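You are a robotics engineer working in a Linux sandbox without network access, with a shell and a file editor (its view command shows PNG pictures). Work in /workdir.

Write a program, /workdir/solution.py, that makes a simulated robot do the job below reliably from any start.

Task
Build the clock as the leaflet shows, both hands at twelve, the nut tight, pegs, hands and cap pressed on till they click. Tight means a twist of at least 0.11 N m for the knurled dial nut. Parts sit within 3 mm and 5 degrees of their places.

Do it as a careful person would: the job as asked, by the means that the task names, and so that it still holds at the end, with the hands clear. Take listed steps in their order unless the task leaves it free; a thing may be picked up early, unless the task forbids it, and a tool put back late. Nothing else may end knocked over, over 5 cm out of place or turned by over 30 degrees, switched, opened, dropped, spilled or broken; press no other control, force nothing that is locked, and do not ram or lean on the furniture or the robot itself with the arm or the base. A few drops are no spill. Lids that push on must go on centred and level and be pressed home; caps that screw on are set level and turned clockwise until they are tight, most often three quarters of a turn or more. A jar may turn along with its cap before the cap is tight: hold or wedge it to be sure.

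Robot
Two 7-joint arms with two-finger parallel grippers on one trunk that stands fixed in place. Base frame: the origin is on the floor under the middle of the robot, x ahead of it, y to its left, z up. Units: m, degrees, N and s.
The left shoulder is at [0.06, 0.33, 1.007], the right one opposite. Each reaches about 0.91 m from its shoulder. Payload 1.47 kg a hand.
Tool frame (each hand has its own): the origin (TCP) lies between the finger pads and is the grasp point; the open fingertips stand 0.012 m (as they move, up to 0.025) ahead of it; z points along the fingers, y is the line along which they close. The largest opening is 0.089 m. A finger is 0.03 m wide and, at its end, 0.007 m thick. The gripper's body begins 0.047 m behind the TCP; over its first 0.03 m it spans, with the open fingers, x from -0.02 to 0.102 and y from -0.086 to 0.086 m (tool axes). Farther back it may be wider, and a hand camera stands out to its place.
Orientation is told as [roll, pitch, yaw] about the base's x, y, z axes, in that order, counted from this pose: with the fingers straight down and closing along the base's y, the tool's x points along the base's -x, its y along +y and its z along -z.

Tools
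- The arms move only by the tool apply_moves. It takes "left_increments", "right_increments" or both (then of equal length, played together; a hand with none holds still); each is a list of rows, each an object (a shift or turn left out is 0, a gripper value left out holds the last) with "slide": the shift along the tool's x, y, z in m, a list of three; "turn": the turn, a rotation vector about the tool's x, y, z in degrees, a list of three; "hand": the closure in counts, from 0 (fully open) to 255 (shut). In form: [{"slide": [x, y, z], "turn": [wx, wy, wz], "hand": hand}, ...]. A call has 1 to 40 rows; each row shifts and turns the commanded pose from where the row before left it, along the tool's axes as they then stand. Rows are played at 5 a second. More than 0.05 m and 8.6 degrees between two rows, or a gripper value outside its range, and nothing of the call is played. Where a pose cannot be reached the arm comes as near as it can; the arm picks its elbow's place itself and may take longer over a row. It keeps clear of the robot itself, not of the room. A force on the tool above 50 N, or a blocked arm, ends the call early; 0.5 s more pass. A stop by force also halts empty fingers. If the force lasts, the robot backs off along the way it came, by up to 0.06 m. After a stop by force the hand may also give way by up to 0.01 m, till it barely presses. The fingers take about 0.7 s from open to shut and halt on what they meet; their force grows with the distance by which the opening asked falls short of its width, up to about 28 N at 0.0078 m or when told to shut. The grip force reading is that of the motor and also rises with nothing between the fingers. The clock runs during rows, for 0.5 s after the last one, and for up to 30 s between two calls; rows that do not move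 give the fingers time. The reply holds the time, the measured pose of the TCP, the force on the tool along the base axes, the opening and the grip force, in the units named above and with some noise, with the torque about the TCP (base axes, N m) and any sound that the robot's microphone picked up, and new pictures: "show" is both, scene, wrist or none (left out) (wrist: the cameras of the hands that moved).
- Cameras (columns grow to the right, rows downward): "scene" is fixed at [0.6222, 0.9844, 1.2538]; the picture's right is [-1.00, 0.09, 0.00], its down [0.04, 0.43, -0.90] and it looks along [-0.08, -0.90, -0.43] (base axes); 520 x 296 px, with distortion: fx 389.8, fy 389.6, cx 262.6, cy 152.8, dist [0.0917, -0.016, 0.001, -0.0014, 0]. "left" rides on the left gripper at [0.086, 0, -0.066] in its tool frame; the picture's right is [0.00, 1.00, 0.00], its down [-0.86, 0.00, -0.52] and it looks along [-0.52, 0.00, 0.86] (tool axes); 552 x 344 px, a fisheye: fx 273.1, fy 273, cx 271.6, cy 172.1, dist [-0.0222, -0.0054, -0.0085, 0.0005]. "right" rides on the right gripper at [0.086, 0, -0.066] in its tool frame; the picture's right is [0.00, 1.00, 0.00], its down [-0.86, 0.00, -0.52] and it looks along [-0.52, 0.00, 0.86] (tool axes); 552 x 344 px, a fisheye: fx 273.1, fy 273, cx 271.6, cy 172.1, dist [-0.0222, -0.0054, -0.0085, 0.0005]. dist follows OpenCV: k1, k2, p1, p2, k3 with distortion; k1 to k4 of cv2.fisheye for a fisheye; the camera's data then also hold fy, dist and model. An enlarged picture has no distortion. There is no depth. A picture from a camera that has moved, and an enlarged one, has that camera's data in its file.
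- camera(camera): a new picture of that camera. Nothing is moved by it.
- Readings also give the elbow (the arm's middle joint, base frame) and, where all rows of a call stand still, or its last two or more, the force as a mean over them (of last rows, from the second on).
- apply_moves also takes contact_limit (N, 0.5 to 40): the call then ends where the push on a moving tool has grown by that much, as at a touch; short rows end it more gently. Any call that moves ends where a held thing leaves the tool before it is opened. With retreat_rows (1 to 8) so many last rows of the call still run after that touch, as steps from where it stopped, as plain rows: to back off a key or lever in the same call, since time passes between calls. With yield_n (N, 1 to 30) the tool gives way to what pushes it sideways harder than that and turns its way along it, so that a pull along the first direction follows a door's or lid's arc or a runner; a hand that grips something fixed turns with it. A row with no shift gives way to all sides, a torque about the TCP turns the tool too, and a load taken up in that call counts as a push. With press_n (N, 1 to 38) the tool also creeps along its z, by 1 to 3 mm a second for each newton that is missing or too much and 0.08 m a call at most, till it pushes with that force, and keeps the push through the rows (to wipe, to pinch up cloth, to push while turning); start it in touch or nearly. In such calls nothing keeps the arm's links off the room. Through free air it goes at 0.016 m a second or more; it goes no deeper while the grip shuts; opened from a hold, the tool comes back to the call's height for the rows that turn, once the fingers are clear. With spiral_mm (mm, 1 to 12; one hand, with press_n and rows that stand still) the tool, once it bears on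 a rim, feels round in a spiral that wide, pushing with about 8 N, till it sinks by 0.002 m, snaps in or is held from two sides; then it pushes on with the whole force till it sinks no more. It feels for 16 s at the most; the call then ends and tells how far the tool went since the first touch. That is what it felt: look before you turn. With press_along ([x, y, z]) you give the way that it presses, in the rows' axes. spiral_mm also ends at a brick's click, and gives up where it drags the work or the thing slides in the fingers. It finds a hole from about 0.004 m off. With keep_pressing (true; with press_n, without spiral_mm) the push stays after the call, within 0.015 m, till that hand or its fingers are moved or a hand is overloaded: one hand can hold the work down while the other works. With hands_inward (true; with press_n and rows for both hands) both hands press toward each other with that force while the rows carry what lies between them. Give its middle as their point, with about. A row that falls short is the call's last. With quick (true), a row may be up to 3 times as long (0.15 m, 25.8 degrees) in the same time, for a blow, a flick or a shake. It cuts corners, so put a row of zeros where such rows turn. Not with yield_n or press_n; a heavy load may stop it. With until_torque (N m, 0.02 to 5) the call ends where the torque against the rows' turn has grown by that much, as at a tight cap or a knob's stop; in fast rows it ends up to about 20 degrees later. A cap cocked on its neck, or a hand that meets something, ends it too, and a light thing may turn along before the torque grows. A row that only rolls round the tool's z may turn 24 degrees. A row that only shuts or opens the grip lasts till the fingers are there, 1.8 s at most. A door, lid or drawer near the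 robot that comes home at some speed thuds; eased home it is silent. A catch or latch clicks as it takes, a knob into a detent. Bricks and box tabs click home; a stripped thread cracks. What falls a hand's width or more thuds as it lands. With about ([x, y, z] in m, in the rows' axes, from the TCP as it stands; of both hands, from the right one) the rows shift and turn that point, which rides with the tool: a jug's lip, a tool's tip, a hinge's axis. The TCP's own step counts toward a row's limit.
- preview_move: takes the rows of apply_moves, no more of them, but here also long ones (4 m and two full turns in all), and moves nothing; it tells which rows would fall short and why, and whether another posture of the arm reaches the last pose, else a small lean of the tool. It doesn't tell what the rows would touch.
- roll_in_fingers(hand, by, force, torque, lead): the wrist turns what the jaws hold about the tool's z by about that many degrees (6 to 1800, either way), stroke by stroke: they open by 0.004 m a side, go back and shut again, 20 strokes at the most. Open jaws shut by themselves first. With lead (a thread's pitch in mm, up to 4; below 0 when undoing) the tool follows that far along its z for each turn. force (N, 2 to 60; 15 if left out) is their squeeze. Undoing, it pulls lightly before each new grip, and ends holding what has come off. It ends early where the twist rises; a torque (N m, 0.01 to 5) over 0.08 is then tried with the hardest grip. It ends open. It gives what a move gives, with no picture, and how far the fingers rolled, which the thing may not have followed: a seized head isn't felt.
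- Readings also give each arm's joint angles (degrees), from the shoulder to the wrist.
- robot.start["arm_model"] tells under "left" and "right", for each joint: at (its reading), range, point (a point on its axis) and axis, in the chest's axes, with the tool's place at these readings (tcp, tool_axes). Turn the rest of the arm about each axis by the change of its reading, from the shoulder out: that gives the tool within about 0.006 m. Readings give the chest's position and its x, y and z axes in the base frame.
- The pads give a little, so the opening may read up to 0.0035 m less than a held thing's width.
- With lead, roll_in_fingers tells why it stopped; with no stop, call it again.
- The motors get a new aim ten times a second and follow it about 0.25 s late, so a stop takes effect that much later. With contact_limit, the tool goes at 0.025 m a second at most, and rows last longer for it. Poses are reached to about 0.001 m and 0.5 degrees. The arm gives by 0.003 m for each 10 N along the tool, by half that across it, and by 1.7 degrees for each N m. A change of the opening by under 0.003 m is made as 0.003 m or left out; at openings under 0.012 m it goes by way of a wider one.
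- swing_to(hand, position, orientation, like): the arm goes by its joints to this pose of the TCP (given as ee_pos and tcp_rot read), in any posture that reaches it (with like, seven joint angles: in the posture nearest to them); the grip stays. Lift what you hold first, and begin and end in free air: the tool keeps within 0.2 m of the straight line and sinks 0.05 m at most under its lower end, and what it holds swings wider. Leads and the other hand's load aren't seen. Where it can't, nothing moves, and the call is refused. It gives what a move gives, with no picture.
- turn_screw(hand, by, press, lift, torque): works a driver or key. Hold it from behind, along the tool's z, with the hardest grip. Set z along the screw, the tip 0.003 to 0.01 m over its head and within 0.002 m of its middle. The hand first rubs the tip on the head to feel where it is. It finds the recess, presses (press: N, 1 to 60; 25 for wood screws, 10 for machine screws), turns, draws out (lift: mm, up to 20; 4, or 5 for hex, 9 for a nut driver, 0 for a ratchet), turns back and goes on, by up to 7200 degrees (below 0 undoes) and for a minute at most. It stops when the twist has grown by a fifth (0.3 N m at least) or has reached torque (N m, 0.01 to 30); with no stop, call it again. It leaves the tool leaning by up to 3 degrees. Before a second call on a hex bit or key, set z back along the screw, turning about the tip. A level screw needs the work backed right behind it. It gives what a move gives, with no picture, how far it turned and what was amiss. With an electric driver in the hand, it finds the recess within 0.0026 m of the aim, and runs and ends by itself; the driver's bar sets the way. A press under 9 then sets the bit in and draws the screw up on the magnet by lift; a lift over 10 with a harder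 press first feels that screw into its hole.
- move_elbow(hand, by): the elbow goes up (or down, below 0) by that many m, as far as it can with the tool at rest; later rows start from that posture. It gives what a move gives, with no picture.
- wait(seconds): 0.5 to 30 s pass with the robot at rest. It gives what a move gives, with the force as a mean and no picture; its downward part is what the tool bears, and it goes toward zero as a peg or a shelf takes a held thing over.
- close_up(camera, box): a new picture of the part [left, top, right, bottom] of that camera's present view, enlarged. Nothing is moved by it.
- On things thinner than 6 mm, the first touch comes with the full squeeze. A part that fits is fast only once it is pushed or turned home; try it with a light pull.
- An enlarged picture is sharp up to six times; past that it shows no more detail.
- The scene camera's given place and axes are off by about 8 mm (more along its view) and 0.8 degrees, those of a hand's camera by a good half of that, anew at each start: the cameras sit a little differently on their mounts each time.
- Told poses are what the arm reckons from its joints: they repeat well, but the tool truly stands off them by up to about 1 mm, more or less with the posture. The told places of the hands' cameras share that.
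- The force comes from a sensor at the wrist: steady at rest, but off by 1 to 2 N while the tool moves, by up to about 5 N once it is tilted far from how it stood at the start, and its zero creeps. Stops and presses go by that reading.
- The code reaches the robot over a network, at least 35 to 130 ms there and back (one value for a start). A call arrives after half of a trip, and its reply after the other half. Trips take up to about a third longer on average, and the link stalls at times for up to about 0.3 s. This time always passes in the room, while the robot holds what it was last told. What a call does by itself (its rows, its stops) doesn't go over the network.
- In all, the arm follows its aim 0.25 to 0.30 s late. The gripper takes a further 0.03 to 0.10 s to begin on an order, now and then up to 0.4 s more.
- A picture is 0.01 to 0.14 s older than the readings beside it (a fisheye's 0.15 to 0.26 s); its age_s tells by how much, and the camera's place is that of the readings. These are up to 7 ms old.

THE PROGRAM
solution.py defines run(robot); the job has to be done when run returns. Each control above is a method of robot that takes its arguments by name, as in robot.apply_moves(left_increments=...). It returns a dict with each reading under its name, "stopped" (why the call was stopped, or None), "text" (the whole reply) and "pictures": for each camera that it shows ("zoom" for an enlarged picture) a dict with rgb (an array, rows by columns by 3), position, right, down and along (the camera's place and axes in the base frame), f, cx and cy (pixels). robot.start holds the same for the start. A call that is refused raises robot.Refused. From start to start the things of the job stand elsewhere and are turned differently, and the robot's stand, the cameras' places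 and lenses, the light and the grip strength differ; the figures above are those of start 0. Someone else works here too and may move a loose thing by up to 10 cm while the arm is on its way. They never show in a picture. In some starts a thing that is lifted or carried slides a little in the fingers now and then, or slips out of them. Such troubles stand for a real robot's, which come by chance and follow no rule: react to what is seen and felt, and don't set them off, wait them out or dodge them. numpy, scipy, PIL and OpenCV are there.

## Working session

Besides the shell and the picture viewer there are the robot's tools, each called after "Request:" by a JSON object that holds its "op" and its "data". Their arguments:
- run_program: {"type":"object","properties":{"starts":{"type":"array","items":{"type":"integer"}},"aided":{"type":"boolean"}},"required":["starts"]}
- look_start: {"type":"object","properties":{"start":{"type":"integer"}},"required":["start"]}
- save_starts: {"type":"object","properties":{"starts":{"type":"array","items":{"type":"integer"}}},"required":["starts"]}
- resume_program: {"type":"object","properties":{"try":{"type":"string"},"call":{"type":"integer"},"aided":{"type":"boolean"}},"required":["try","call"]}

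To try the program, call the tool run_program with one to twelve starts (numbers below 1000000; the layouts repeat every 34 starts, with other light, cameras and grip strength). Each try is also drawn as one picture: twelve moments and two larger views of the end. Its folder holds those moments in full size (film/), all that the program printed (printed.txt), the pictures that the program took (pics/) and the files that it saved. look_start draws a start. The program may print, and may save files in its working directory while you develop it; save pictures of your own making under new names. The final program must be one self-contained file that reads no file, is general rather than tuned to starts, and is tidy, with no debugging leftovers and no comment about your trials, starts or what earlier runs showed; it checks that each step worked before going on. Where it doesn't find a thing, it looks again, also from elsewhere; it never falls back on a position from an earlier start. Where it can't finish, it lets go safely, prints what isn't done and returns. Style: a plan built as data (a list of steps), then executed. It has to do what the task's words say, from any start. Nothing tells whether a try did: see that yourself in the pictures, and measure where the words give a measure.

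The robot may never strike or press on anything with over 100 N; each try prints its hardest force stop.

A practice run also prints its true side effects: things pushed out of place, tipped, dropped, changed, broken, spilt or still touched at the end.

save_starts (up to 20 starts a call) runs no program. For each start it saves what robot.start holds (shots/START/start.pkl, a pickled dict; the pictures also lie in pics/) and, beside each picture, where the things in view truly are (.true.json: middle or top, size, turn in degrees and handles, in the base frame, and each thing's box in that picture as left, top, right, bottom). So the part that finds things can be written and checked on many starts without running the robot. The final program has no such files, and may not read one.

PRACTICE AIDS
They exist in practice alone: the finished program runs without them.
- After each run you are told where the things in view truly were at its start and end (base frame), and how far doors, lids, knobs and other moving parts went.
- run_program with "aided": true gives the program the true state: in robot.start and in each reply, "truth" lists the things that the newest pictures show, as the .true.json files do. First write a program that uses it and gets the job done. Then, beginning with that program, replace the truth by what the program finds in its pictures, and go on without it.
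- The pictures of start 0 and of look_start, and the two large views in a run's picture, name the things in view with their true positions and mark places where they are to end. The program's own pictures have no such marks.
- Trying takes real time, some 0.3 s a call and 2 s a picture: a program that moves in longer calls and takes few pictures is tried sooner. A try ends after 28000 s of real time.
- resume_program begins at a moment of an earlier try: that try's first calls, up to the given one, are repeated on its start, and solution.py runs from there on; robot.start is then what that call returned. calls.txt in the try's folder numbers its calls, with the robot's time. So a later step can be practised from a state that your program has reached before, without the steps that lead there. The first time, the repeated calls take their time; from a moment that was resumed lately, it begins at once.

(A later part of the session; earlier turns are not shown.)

```bash
cd /workdir && wc -l src/*.py && cat src/a_core.py
```

```text
   594 src/a_core.py
   159 src/b_calib.py
   317 src/c_parts.py
   124 src/d_grips.py
   453 src/e_bench.py
   531 src/f_steps.py
  2178 total
"""Builds the toy clock of the leaflet with two arms and their hand cameras."""
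import cv2
import numpy as np
from scipy.ndimage import binary_erosion, binary_fill_holes, binary_opening, distance_transform_edt, map_coordinates
from scipy.optimize import least_squares
from scipy.spatial.transform import Rotation

MM = 0.001
UP = np.array([0.0, 0.0, 1.0])
FINGERS_DOWN = np.diag([-1.0, 1.0, -1.0])
WIDEST = 0.0888


class Trouble(Exception):
    """Something did not work out; the step may be tried again."""


# ---------------------------------------------------------------- geometry

def unit(v):
    v = np.asarray(v, float)
    return v / np.linalg.norm(v)


def spin(axis, degrees):
    return Rotation.from_rotvec(unit(axis) * np.radians(degrees)).as_matrix()


def level(heading):
    """The horizontal unit vector with this heading."""
    return np.array([np.cos(np.radians(heading)), np.sin(np.radians(heading)), 0.0])


def heading_of(v):
    return np.degrees(np.arctan2(v[1], v[0]))


def apart(a, b):
    """The distance between points, seen from above."""
    return np.linalg.norm((a - b)[..., :2], axis=-1)


def wrap(degrees, period=360.0):
    return (degrees + period / 2) % period - period / 2


def angle_between(a, b):
    return np.degrees(np.arccos(np.clip(unit(a) @ unit(b), -1, 1)))


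def lean(heading, tilt):
    """Tool axes with the camera's side toward the heading and the fingers leaning that way."""
    return spin(UP, heading + 180) @ spin([0, 1, 0], tilt) @ FINGERS_DOWN


def axes_about(z, x=(1.0, 0.0, 0.0)):
    """Axes with the given z, and x as near as can be to the given one."""
    z = unit(z)
    y = np.cross(z, x)
    y = unit(y if np.linalg.norm(y) > 1e-6 else np.cross(z, [0.0, 1.0, 0.0]))
    return np.column_stack([np.cross(y, z), y, z])


def circle(radius, height=0.0, count=36):
    a = np.arange(count) * 2 * np.pi / count
    return np.column_stack([radius * np.cos(a), radius * np.sin(a), np.full(count, height)])


def cylinder(radius, low, high):
    return np.vstack([circle(radius, low), circle(radius, high)])


def block(xs, ys, zs):
    return np.array([[x, y, z] for x in xs for y in ys for z in zs], float)


class Pose:
    """A place and three axes."""

    def __init__(self, p=(0.0, 0.0, 0.0), R=None):
        self.p = np.array(p, float)
        self.R = np.eye(3) if R is None else np.array(R, float)

    def __call__(self, points):
        return self.p + np.asarray(points, float) @ self.R.T

    def __matmul__(self, other):
        return Pose(self(other.p), self.R @ other.R)

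    def __add__(self, shift):
        return Pose(self.p + shift, self.R)

    def local(self, points):
        return (np.asarray(points, float) - self.p) @ self.R

    def inverse(self):
        return Pose(-self.p @ self.R, self.R.T)

    def nudged(self, change):
        """Shifted and turned along its own axes by six numbers (m, rad)."""
        return self @ Pose(change[:3], Rotation.from_rotvec(change[3:6]).as_matrix())

    def turned(self, axis, degrees, about):
        R = spin(axis, degrees)
        return Pose(about + R @ (self.p - about), R @ self.R)

    def turn_to(self, other):
        """The rotation vector (degrees, own axes) that leads to the other pose."""
        return Rotation.from_matrix(self.R.T @ other.R).as_rotvec(degrees=True)


def tip_reach(opening):
    """How far the fingertips stand ahead of the TCP: they swing on 55 mm links."""
    return np.sqrt(0.055 ** 2 - (opening / 2 - 0.009) ** 2) - 0.0299


def finger_boxes(opening):
    """The two fingers as boxes in the tool's frame: lowest and highest corner of each."""
    boxes = MM * np.array([[[-16, 0, -11], [16, 7, 0]], [[-16, 0, -40], [16, 8, -11]],
                           [[-9, 0, -70], [9, 13, -10.5]]]) + [0, opening / 2, tip_reach(opening)]
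    return np.vstack([boxes, np.sort(boxes * [1, -1, 1], axis=1)])


def hand_boxes(opening):
    """The whole hand as boxes in the tool's frame: fingers, their links, body, camera and wrist."""
    links = MM * np.array([[[-17, 0, -55], [17, 21, -38]], [[-19, 0, -75], [19, 37, -52]],
                           [[-12, 0, -100], [12, 53, -61]]]) + [0, opening / 2, tip_reach(opening)]
    body = MM * np.array([[[-21, -53, -120], [28, 53, -47]], [[-58, -42, -150], [45, 42, -82]],
                          [[0, -48, -105], [112, 48, -62]], [[-46, -46, -300], [46, 46, -120]]])
    return np.vstack([finger_boxes(opening), links, np.sort(links * [1, -1, 1], axis=1), body])


def gap_to_boxes(points, boxes):
    """How far the nearest of the points is from any of the boxes; below 0 inside one."""
    beyond = np.maximum(boxes[:, 0] - points[:, None], points[:, None] - boxes[:, 1])
    gaps = np.linalg.norm(np.maximum(beyond, 0), axis=2) + np.minimum(beyond.max(axis=2), 0)
    return gaps.min(initial=1.0)


def lowest(pose, boxes):
    """The height of the lowest corner of boxes that ride with a pose."""
    return pose.p[2] + (boxes * pose.R[2]).min(axis=1).sum(axis=1).min()


# ---------------------------------------------------------------- pictures

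# Colours as (red - green, green - blue) over the brightest channel.
PALETTE = {"grey": (0.0, 0.0), "wood": (0.19, 0.21), "orange": (0.41, 0.28), "yellow": (0.21, 0.48),
           "red": (0.54, 0.0), "teal": (-0.52, -0.02), "blue": (-0.23, -0.34)}


def told_pose(picture):
    axes = np.column_stack([picture["right"], picture["down"], picture["along"]])
    return Pose(picture["position"], Rotation.from_matrix(axes).as_matrix())


class View:
    """An enlarged picture, the place of its camera, and the hands that stand in its way."""

    def __init__(self, picture, pose, grey=1.0, hands=(), shades=PALETTE):
        self.rgb = (np.asarray(picture["rgb"]) / grey).astype(np.float32)
        self.f = picture["f"]
        self.c = np.array([picture["cx"], picture["cy"]], float)
        self.pose, self.hands, self.shades, self.tints = pose, list(hands), shades, {}
        smooth = cv2.GaussianBlur(self.rgb, (0, 0), 0.9)
        self.light = np.log(smooth.mean(axis=2) + 15.0)
        self.warmth = np.log(smooth[..., :2].sum(axis=2) + 30.0) - 0.6 * np.log(smooth[..., 2] + 15.0)
        self.chroma = -np.diff(smooth, axis=2) / (smooth.max(axis=2, keepdims=True) + 12.0)

    def tint(self, colour, rivals=tuple(PALETTE)):
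        """For each pixel 1 at this colour, falling to 0 at any of the others."""
        shade = self.shades[colour]
        if (shade, rivals) not in self.tints:
            gaps = {name: np.subtract(shade, PALETTE[name]) for name in rivals if name != colour}
            shares = [(self.chroma - PALETTE[name]) @ gap / (gap @ gap) for name, gap in gaps.items()]
            self.tints[shade, rivals] = np.clip(np.min(shares, axis=0), 0.0, 1.0).astype(np.float32)
        return self.tints[shade, rivals]

    def shade_at(self, points):
        return [np.median(sample(self.chroma[..., channel], self.pixels(points))) for channel in (0, 1)]

    def colourful(self):
        """1 where something stands on the grey of the table and the trays."""
        return (np.linalg.norm(self.chroma, axis=2) > 0.14).astype(np.float32)

    def silhouette(self, pieces, margin):
        mask = np.zeros(self.light.shape, np.float32)
        width = max(1, int(2 * margin * self.scale_at(pieces[0].mean(axis=0))))
        for piece in pieces:
            hull = cv2.convexHull(np.round(self.pixels(piece)).astype(np.int32))
            cv2.polylines(cv2.fillConvexPoly(mask, hull, 1.0), [hull], True, 1.0, width)
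        return mask

    def unhidden(self, points, margin=0.6 * MM):
        """Which of the points are in the picture and not behind a finger."""
        seen = self.shows(self.pixels(points), 4)
        for hand, opening in self.hands:
            eye = hand.local(self.pose.p)
            ray = hand.local(points) - eye
            for box in finger_boxes(opening) + [[-margin], [margin]]:
                cuts = (box - eye) / np.where(ray == 0, 1e-9, ray)[..., None, :]
                enter, leave = cuts.min(axis=-2).max(axis=-1), cuts.max(axis=-2).min(axis=-1)
                seen &= (enter > leave) | (enter > 1) | (leave < 0)
        return seen

    def pixels(self, points, pose=None):
        d = (pose or self.pose).local(points)
        return self.c + self.f * d[..., :2] / np.maximum(d[..., 2:], 1e-3)

    def rays(self, pixels):
        d = (np.asarray(pixels, float) - self.c) / self.f
        return np.concatenate([d, np.ones_like(d[..., :1])], axis=-1) @ self.pose.R.T

    def on_plane(self, pixels, point, normal=UP):
        d = self.rays(pixels)
        return self.pose.p + d * ((point - self.pose.p) @ normal / (d @ normal))[..., None]

    def shows(self, pixels, margin=2):
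        far = np.array(self.rgb.shape[1::-1]) - 1 - margin
        return np.all((pixels >= margin) & (pixels <= far), axis=-1)

    def scale_at(self, point):
        """Pixels per metre at a point."""
        return self.f / self.pose.local(point)[2]


class Chart:
    """A view redrawn on a plane: columns run along the plane's x, rows along its y."""

    def __init__(self, view, plane, half, pitch):
        self.plane, self.pitch = plane, pitch
        self.middle = int(round(half / pitch))
        cells = np.arange(2 * self.middle + 1)
        source = view.pixels(self.points(np.stack(np.meshgrid(cells, cells), axis=-1)))
        self.valid, self.source = view.shows(source).astype(np.float32), source.astype(np.float32)
        self.rgb = self.drawn(view.rgb)

    def drawn(self, field):
        return cv2.remap(field, self.source, None, cv2.INTER_LINEAR, borderMode=cv2.BORDER_REPLICATE)

    def points(self, cells):
        flat = (np.asarray(cells, float) - self.middle) * self.pitch
        return self.plane.p + flat @ self.plane.R[:, :2].T

    def cells(self, points):
        return self.plane.local(points)[..., :2] / self.pitch + self.middle

    def blurred(self, field, size):
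        return cv2.GaussianBlur(field, (0, 0), size / self.pitch)


def sample(field, pixels):
    return map_coordinates(field, [pixels[..., 1], pixels[..., 0]], order=1, mode="nearest")


def falling_edges(field, pixels, normals, reach):
    """Where the field falls most steeply along each normal: the offsets and the slopes."""
    steps = np.arange(-reach - 1, reach + 1.01, 0.5)
    profile = sample(field, pixels[:, None] + steps[None, :, None] * normals[:, None])
    slope = profile[:, :-2] - profile[:, 2:]
    best = np.argmax(slope[:, 1:-1] * (1 - 0.3 * (steps[2:-2] / reach) ** 2), axis=1) + 1
    a, b, c = (slope[np.arange(len(best)), best + k] for k in (-1, 0, 1))
    return steps[best + 1] + 0.5 * np.clip(0.5 * (a - c) / np.minimum(a - 2 * b + c, -1e-9), -1, 1), b


def peaks(field, above, apart):
    """Local maxima, the highest first, as (column, row)."""
    size = 2 * int(apart) + 1
    top = (field > above) & (field >= cv2.dilate(field, np.ones((size, size), np.uint8)))
    rows, columns = np.nonzero(top)
    return np.column_stack([columns, rows])[np.argsort(-field[rows, columns])].astype(float)


def outline(view, pieces, spacing):
    """Samples of the outline of some convex pieces: two corners and a share for each, and its normal."""
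    hulls, ends, shares, normals, first = [], [], [], [], 0
    for piece in pieces:
        pixels = view.pixels(piece).astype(np.float32)
        order = cv2.convexHull(pixels, clockwise=False, returnPoints=False).ravel()
        sides = pixels[np.roll(order, -1)] - pixels[order]
        lengths = np.maximum(np.linalg.norm(sides, axis=1), 1e-6)
        outward = sides @ [[0, -1], [1, 0]] / lengths[:, None]
        walk = np.arange(spacing / 2, lengths.sum(), spacing)
        side = np.searchsorted(np.cumsum(lengths), walk).clip(0, len(order) - 1)
        shares.append(1 - (np.cumsum(lengths)[side] - walk) / lengths[side])
        ends.append(first + np.column_stack([order[side], np.roll(order, -1)[side]]))
        normals.append(outward[side])
        hulls.append((outward, np.sum(outward * pixels[order], axis=1)))
        first += len(piece)
    owner = np.repeat(np.arange(len(pieces)), [len(share) for share in shares])
    ends, shares, normals = np.vstack(ends), np.concatenate(shares), np.vstack(normals)
    points = between(pieces, ends, shares)
    free, outside = view.unhidden(points), view.pixels(points) + 2.0 * normals
    for index, (outward, offsets) in enumerate(hulls):
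        free &= (owner == index) | ((outside @ outward.T - offsets).max(axis=1) > 1.0)
    return ends[free], shares[free], normals[free]


def between(pieces, ends, shares):
    corners = np.vstack(pieces)
    return corners[ends[:, 0]] * (1 - shares[:, None]) + corners[ends[:, 1]] * shares[:, None]


def fit_outline(sights, guess, spread, reaches=(3.0, 1.5, 0.8, 0.5), steep=0.08):
    """Fits a shape's numbers so that its outline lies where the pictures' fields fall off.

    Each sight is a view, a field in it and a function from the numbers to convex pieces; edges are
    sought within the reaches (mm). Returns the numbers and the share of the outline that lies on an edge.
    """
    count = len(guess)
    blurs = [0.0015 * np.linalg.norm(shape(guess)[0][0] - view.pose.p) for view, _, shape in sights]
    guess, spread = np.r_[guess, np.zeros(len(sights))], np.r_[spread, blurs]
    x = guess.copy()

    def misses(numbers):
        """How far the edges lie from the outline, which blur may swell a little in each sight."""
        return np.concatenate([np.zeros(0)] + [
            (np.sum((view.pixels(between(shape(numbers), ends, shares)) - pixels) * normals, axis=1)
             + numbers[count + index] * scale) / max(0.12 * MM * scale, 0.5)
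            for index, view, shape, scale, ends, shares, normals, pixels in marks])

    for reach in reaches:
        marks, total = [], 0
        for index, (view, field, shape) in enumerate(sights):
            pieces = shape(x)
            scale = view.scale_at(pieces[0].mean(axis=0))
            size = np.ptp(view.pixels(np.vstack(pieces)), axis=0).max()
            ends, shares, normals = outline(view, pieces, max(size / 40, 2.0))
            total += len(ends)
            if len(ends):
                pixels = view.pixels(between(pieces, ends, shares)) + x[count + index] * scale * normals
                offsets, slopes = falling_edges(field, pixels, normals, max(np.ceil(reach * MM * scale), 2))
                found = slopes > np.clip(0.3 * np.percentile(slopes, 80), 0.3 * steep, steep)
                marks.append((index, view, shape, scale, ends[found], shares[found], normals[found],
                              (pixels + offsets[:, None] * normals)[found]))
        for _ in range(3):
            miss = misses(x)
            slopes = np.column_stack([(misses(x + 1e-3 * step) - miss) / 1e-3 for step in np.diag(spread)])
            weights = 0.1 / (1 + (miss / max(1.5, 2.0 * reach)) ** 2)
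            x = x - spread * np.linalg.solve(slopes.T @ (weights[:, None] * slopes) + np.eye(len(x)),
                                             slopes.T @ (weights * miss) + (x - guess) / spread)
    return x[:count], np.sum(np.abs(misses(x)) < 2.5) / max(total, 12)


# ---------------------------------------------------------------- the arms

class Linkage:
    """The joints of one arm, to choose a posture with the elbow up."""

    def __init__(self, start, side):
        model, chest = start["arm_model"][side], np.array(start["chest position"])
        self.zero, self.limits = np.radians(model["at"]), np.radians(model["range"])
        self.points = np.array(model["point"]) + chest
        self.axes = np.array([unit(axis) for axis in model["axis"]])
        self.tool = Pose(model["tcp"] + chest, np.array(model["tool_axes"]).T)
        self.sense = np.array([-1, 1, -1, 1, -1, 1, -1]) if side == "left" else np.ones(7)

    def forward(self, joints):
        moved, points, axes = Pose(), [], []
        for point, axis, angle in zip(self.points, self.axes, joints - self.zero):
            points.append(moved(point))
            axes.append(moved.R @ axis)
            R = moved.R @ cv2.Rodrigues(axis * angle)[0]
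            moved = Pose(points[-1] - R @ point, R)
        return moved @ self.tool, np.array(points), np.array(axes)

    def solve(self, goal, joints):
        for count in range(50):
            tool, points, axes = self.forward(joints)
            miss = np.r_[goal.p - tool.p, 0.3 * cv2.Rodrigues(goal.R @ tool.R.T)[0].ravel()]
            jacobian = np.vstack([np.cross(axes, tool.p - points).T, 0.3 * axes.T])
            inverse = jacobian.T @ np.linalg.inv(jacobian @ jacobian.T + 1e-4 * np.eye(6))
            step = inverse @ miss
            if count < 35:
                step -= 0.5 * joints[2] * (np.eye(7) - inverse @ jacobian)[:, 2]
            step *= min(1.0, 0.3 / max(np.abs(step).max(), 1e-9))
            joints = np.clip(joints + step, self.limits[:, 0] + 0.03, self.limits[:, 1] - 0.03)
            if np.abs(step).max() < 1e-3:
                break
        return joints, np.linalg.norm(miss)

    def posture(self, goal):
        bearing = heading_of(goal.p - self.points[0])
        wrist = np.radians(wrap(bearing - heading_of(np.cross(UP, goal.R[:, 1]))))
        options = []
        for roll, bend in ((0, 1.0), (1.3, 0.8), (-1.3, 0.8), (0, -0.3)):
            seed = np.array([np.radians(bearing), 0.5, 0, 1.4, roll, bend,
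                             np.clip(wrist - roll, -2.9, 2.9)])
            joints, miss = self.solve(goal, seed * self.sense)
            options.append((1000 * miss + 0.3 * abs(joints[4]) + abs(joints[2]), joints))
        return np.degrees(min(options, key=lambda option: option[0])[1])


class Arm:
    """One arm with its gripper and its camera."""

    def __init__(self, robot, side):
        self.robot, self.side = robot, side
        self.linkage = Linkage(robot.start, side)
        self.shoulder = self.linkage.points[0]
        self.grip, self.clicked = None, False
        self.read(robot.start)
        self.lens = {key: robot.start["pictures"][side][key] for key in ("f", "cx", "cy", "dist")}
        self.frame_size = np.array(robot.start["pictures"][side]["rgb"].shape[1::-1])
        self.told_mounts = [self.pose.inverse() @ told_pose(robot.start["pictures"][side])]
        self.mount_error, self.grey, self.shades = np.zeros(6), np.ones(3), dict(PALETTE)

    def read(self, reply):
        if self.side + "_ee_pos" in reply:
            get = lambda name: np.array(reply[f"{self.side}_{name}"], float)
            turn = Rotation.from_euler("xyz", get("tcp_rot"), degrees=True).as_matrix()
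            self.pose = Pose(get("ee_pos"), turn @ FINGERS_DOWN)
            self.force, self.moment = get("force"), get("moment")
            self.opening, self.squeeze = float(get("opening")), float(get("grasp_force"))
            self.joints = get("joint angles")
        self.clicked |= "snap" in reply["text"] or "click" in reply["text"]
        return reply

    # -- reach

    def stretch(self, pose):
        """The distance from the shoulder to the wrist; the straight arm measures 0.649 m."""
        z = pose.R[:, 2]
        d = pose.p - 0.247 * z - self.shoulder
        return np.hypot(d @ z, np.linalg.norm(d - (d @ z) * z) - 0.076)

    def reaches(self, pose):
        return 0.25 < self.stretch(pose) < 0.632

    def can_take(self, pose, bend=0.0):
        """Whether the joints allow the pose with the elbow bent so much; slower to tell than the reach."""
        joints = self.linkage.posture(pose)
        tool = self.linkage.forward(np.radians(joints))[0]
        return np.linalg.norm(tool.p - pose.p) < MM and np.linalg.norm(tool.turn_to(pose)) < 0.5 and joints[3] > bend

    def bearing(self, point):
        return heading_of(point - self.shoulder)

    # -- motion

    def swing(self, goal, floor):
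        """Goes by the joints, elbow up, to a pose over the goal, with the hand above the floor all the way."""
        boxes = hand_boxes(self.opening)
        for spare in np.arange(0.01, 0.2, 0.02):
            if lowest(self.pose, boxes) < floor + spare - 0.005:
                self.shift((floor + spare - lowest(self.pose, boxes)) * UP, step=0.025, rest=0)
            end = goal + max(0.0, floor + spare - lowest(goal, boxes)) * UP
            joints = self.linkage.posture(end)
            if all(lowest(self.linkage.forward(np.radians(angles))[0], boxes) > floor - 0.005
                   for angles in np.linspace(self.joints, joints, 12)):
                break
        stride = 160
        for _ in range(10):
            strides = np.ceil(np.abs(joints - self.joints).max() / stride)
            try:
                if strides <= 1:
                    return self.swing_to(end, joints)
                nearer = self.joints + (joints - self.joints) / strides
                self.swing_to(self.linkage.forward(np.radians(nearer))[0], nearer)
                stride = 160
            except self.robot.Refused:                 # a sharply bent wrist has to unfold a little first
                stride = 25
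        raise Trouble(f"the {self.side} arm finds no way")

    def swing_to(self, pose, joints):
        turn = Rotation.from_matrix(pose.R @ FINGERS_DOWN).as_euler("xyz", degrees=True)
        return self.checked(self.robot.swing_to(hand=self.side, position=pose.p.tolist(),
                                                orientation=turn.tolist(), like=joints.tolist()))

    def rows(self, poses, step, sweep):
        rows, last = [], self.pose
        for pose in poses:
            shift, turn = pose.p - last.p, last.turn_to(pose)
            count = int(max(1, np.ceil(np.linalg.norm(shift) / step),
                            np.ceil(np.linalg.norm(turn) / sweep)))
            axes = last.R
            for _ in range(count):
                rows.append({"slide": (shift @ axes / count).tolist(), "turn": (turn / count).tolist()})
                axes = axes @ Rotation.from_rotvec(turn / count, degrees=True).as_matrix()
            last = pose
        return rows

    def checked(self, reply, may_stop=False):
        self.read(reply)
        if "out of reach" in reply["text"]:
            raise Trouble(f"the {self.side} arm falls short")
        if reply["stopped"] and not (may_stop and "asked" in reply["stopped"]):
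            raise Trouble(reply["stopped"])
        return reply

    def play(self, rows, **options):
        for first in range(0, len(rows), 40):
            reply = self.robot.apply_moves(**{self.side + "_increments": rows[first:first + 40]}, **options)
            if self.checked(reply, may_stop=bool(options))["stopped"]:
                break
        return reply

    def move(self, *poses, step=0.04, sweep=8.0, opening=None, rest=1, **options):
        """Goes through the poses in straight lines and returns the reply."""
        rows = self.rows(poses, step, sweep) + [{"slide": [0, 0, 0]} for _ in range(rest)]
        if opening is not None:
            rows[0]["hand"] = self.counts(opening)
        return self.play(rows, **options)

    def shift(self, by, **options):
        return self.move(self.pose + by, **options)

    def settle(self, pose, within=0.25 * MM, tries=7):
        """Repeats a small move until the measured pose is the wanted one; height matters less."""
        for count in range(tries):
            miss = (pose.p - self.pose.p) * [1, 1, 0.5]
            if (np.linalg.norm(miss) < within * (1 + 0.1 * count)
                    and np.linalg.norm(self.pose.turn_to(pose)) < 0.45):
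                break
            share = 0.6 if np.linalg.norm(miss) < MM else 1.0
            turn = np.radians(self.pose.turn_to(pose))
            self.move(self.pose.nudged(share * np.r_[self.pose.local(pose.p), turn]), step=0.005)

    def lower(self, goal, limit=2.5, step=1.5 * MM):
        """Goes down to the goal or to a touch; returns how far above the goal it ended."""
        self.move(goal, step=step, contact_limit=limit)
        return self.pose.p[2] - goal.p[2]

    def rise(self, height):
        self.move(self.pose + min(height, 0.015) * UP, self.pose + height * UP, step=0.01)

    def give(self, load):
        """How far the aim must lie beyond the tool for it to push straight down with this load (N)."""
        return -load * MM * (UP + 0.44 * level(self.bearing(self.pose.p)))

    def press(self, most, travel, point):
        """Pushes down in steps until a click, keeping a point of the tool from wandering; returns its way down."""
        start, spot, idle, pushed = self.pose.p, self.pose(point), self.force, np.zeros(3)
        for _ in range(24):
            load, moved = self.force - idle, self.pose(point) - spot
            trace(round(load[2]), round(-1000 * moved[2], 1))
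            if self.clicked or load[2] > most or -moved[2] > travel or np.linalg.norm(moved[:2]) > 3 * MM:
                break
            step = self.give(3.0) + (0.3 * load * MM - 0.6 * moved) * [1, 1, 0]
            self.shift(step, step=1.5 * MM)
            pushed += step
        log('press', traced(), mm3(moved), self.clicked)
        self.shift(self.pose.p - start - pushed, step=6 * MM)
        return -moved[2]

    @staticmethod
    def counts(opening):
        return int(np.clip(round(255 * (1 - opening / WIDEST)), 0, 255))

    def holds(self):
        """Whether the fingers still squeeze something of the gripped part's width; rubber is too soft to feel."""
        width, felt = self.grip.width, self.squeeze > 3 or self.grip.part.soft
        return felt and max(0.5 * width, width - 6 * MM) < self.opening < width + 3 * MM

    def jaws(self, opening, rest=1):
        return self.play([{"hand": self.counts(opening)}] + [{"slide": [0, 0, 0]}] * rest)

    # -- sight

    @property
    def told_mount(self):
        return Pose(np.mean([mount.p for mount in self.told_mounts], axis=0),
                    Rotation.from_matrix([mount.R for mount in self.told_mounts]).mean().as_matrix())

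    @property
    def mount(self):
        """The camera's place on the tool."""
        return self.told_mount.nudged(self.mount_error)

    def picture(self, point, radius):
        """An enlarged picture of a ball about a point that is given in the tool's frame."""
        d = self.mount.local(point)
        off_axis = np.arctan2(np.hypot(d[0], d[1]), d[2])
        bent = off_axis * (1 + np.polyval(np.r_[self.lens["dist"][::-1], 0], off_axis ** 2))
        middle = [self.lens["cx"], self.lens["cy"]] + self.lens["f"] * bent * unit(d[:2] + 1e-9)
        half = np.clip(self.lens["f"] * np.arctan2(radius, np.linalg.norm(d)), 40, 171)
        middle = np.clip(middle, half, self.frame_size - half)
        reply = self.robot.close_up(camera=self.side, box=np.r_[middle - half, middle + half].tolist())
        return reply["pictures"]["zoom"]

    def view(self, point, radius):
        picture = self.picture(self.pose.local(point), radius)
        return View(picture, told_pose(picture).nudged(self.mount_error), self.grey,
                    [(self.pose, self.opening)], self.shades)

    def hand_view(self, point, radius):
        """Like view, with the point and the result in the tool's frame."""
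        return View(self.picture(point, radius), self.mount, self.grey, [(Pose(), self.opening)], self.shades)

    def aim(self, point, distance, heading, tilt=25.0, above=10.0, aside=0.0):
        """A pose that shows the point from this distance, so many degrees off the camera's axis."""
        R, mount = lean(heading, tilt), self.mount
        sight = mount.R @ spin([1, 0, 0], above) @ spin([0, 1, 0], aside) @ UP
        return Pose(point - R @ (mount.p + distance * sight), R)
```

```bash
cd /workdir && cat src/d_grips.py
```

```text
# ---------------------------------------------------------------- choosing a grip

def ceiling(view, scale):
    """How high above the table what each pixel shows may reach: a tray's rim, a socket, or anything else."""
    size = int(10 * MM * scale) | 1
    broad = cv2.morphologyEx(binary_fill_holes(view.colourful()).astype(np.uint8), cv2.MORPH_OPEN,
                             cv2.getStructuringElement(cv2.MORPH_ELLIPSE, (size, size)))
    painted = np.max([view.tint(colour) for colour in PALETTE if colour not in ("grey", "wood")], axis=0) > 0.4
    return np.where(painted, 60.0, TRAY_FLOOR + np.where(broad, Peg.socket, 5.5))


def surroundings(views, part, pose, table):
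    """Points on the things round a part: what is colourful in all views, the last of them from above."""
    solid, top, count = part.solid(pose), views[-1], 0
    floor = np.r_[pose.p[:2], np.vstack(solid)[:, 2].min()]
    across, up = np.arange(-45, 45.1, 1.25), np.arange(1, 29, 1.0)
    cells = floor + MM * np.stack(np.meshgrid(across, across, up), axis=-1)
    filled = sample(top.silhouette(solid, 0.8 * MM), top.pixels(cells)) < 0.5
    filled &= cells[..., 2] < table + part.mm * sample(ceiling(top, top.scale_at(floor)), top.pixels(cells))
    for view in views:
        pixels = view.pixels(cells)
        filled &= ~view.shows(pixels) | (sample(view.colourful(), pixels) > 0.5)
        count = count + view.shows(pixels)
    filled = binary_opening(filled & (count > 1), np.ones((2, 2, 2)))
    return cells[filled & ~binary_erosion(filled)]


def pinch(point, heading, tilt, width, back=None):
    """The tool's pose at which the pads' lower corners stand either side of a point, so far behind it."""
    R = lean(heading, tilt)
    back = 3 * MM * np.cos(np.radians(2 * tilt)) if back is None else back
    lift = 31 * MM * np.sin(np.radians(max(-tilt, 0)))
    return Pose(point - back * level(heading) + lift * UP - R @ [-15 * MM, 0.0, tip_reach(width)], R)


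class Grip:
    """A way to hold a part: its pose in the tool's frame, its width there, and how awkward that is."""

    def __init__(self, part, pose, tool, width, room, cost=0.0, tips=False):
        self.part, self.held, self.width = part, tool.inverse() @ pose, width
        self.opening, self.cost, self.tips, self.source = width + room, cost, tips, pose
        self.ready = False             # whether the part can be fitted from this grip

    def tool(self, pose):
        """Where the tool is when the part has this pose."""
        return pose @ self.held.inverse()

    def upright(self, point, heading):
        """Where the tool is when it leans toward the heading and the part stands upright at the point."""
        R = lean(heading, np.degrees(np.arctan2(self.held.R[0, 2], -self.held.R[2, 2])))
        return Pose(point - R @ self.held.p, R)


ROOMS = ((9 * MM, 0.0), (4.5 * MM, 0.5))


def upright_grips(part, pose, heading, lows, tilts):
    """Grips across a part that stands as it is to end; lows and tilts are listed from the best on."""
    width = part.width * part.mm
    return [Grip(part, pose, pinch(pose.p + low * MM * UP, heading + turn, tilt, width), width, room,
                 cost + abs(turn) / 100 + 0.3 * lows.index(low) + 0.2 * tilts.index(tilt))
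            for turn in range(-80, 81, 20) for low in lows for tilt in tilts for room, cost in ROOMS]


def stem_grips(peg, pose):
    """Grips on the stem of a lying peg that leave its head free for the other hand."""
    width, heading = 4.7 * peg.mm, heading_of(pose.R[:, 2])
    return [Grip(peg, pose, pinch(pose.p - below * peg.mm * UP, heading, 0, width, (31 + gap) * MM),
                 width, 0.8 * room, cost + 0.15 * gap + 0.3 * (below < 4))
            for gap in (2.5, 5) for below in (4.6, 2.2) for room, cost in ROOMS]


def loose_grips(part, pose, bearing):
    """Grips that do to carry a round part to a free place; some of them can tip it over there."""
    solid = np.vstack(part.solid(pose))
    along, ways = pose.local(solid)[:, 2], []
    middle, width = pose([0, 0, part.height / 2 * part.mm]), part.width * part.mm
    if abs(pose.R[2, 2]) < 0.7:
        axis, floor = heading_of(pose.R[:, 2]), solid[:, 2].min()
        ways += [(middle, floor, axis + turn, width, turn == 0) for turn in (0, 180)]
        ways += [(pose([0, 0, (along.min() + along.max()) / 2]), floor, axis + turn, np.ptp(along), False)
                 for turn in (90, 270)]
    else:
        for heading in bearing + np.arange(0, 360, 20):
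            ways += [(middle, middle[2] - part.height / 2 * part.mm, heading, width, True)]
            if isinstance(part, Peg) and not is_upright(pose):
                ways += [(pose.p, pose.p[2], heading, 4.7 * part.mm, True)]
    stances = [(0, 15), (0, 4), (0, 27), (-5, 4), (13, 2.5), (27, 2), (45, 0)]
    return [Grip(part, pose, pinch(np.r_[point[:2], floor + low * MM], heading, tilt, width, back * MM), width, room,
                 cost + abs(wrap(heading - bearing)) / 400 + abs(back - 15) / 50 + abs(tilt) / 80 + low / 8,
                 tips and tilt < 0)
            for point, floor, heading, width, tips in ways for tilt, back in stances
            for low in ((1.2, 3.2, 5.5) if tilt >= 0 else (1.0,)) for room, cost in ROOMS]


def footprint(grip, pose):
    """Points of a part and of the fingertips that open round it."""
    fingers = block(np.linspace(-16, 16, 7) * MM, np.outer((-1, 1), grip.opening / 2 + np.array([0, 8 * MM])).ravel(),
                    (tip_reach(grip.opening), tip_reach(grip.opening) - 12 * MM))
    return np.vstack([grip.tool(pose)(fingers), np.vstack(grip.part.solid(pose))[::5]])


def clearance(grip, things):
    """How far the hand stays from the nearest of the points while it closes for a grip."""
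    tool = grip.tool(grip.source)
    boxes = np.vstack([hand_boxes(grip.opening), finger_boxes(grip.width + 2 * MM)])
    low = np.array([lowest(tool, box[None]) for box in boxes]) < things[:, 2].max(initial=0) + 5 * MM
    return gap_to_boxes(tool.local(things), boxes[low])


def best_grip(arm, grips, things, least):
    """The grip within reach that keeps best clear of the things, if by the least gap; else None."""
    best, most = None, -np.inf
    for grip in sorted(grips, key=lambda grip: grip.cost):
        if 2.0 - grip.cost <= most:
            break
        if arm.reaches(grip.tool(grip.source)):
            gap = clearance(grip, things)
            worth = min(gap / MM, 2.0) - grip.cost
            if gap >= least and worth > most and arm.can_take(grip.tool(grip.source)):
                best, most = grip, worth
    return best
```

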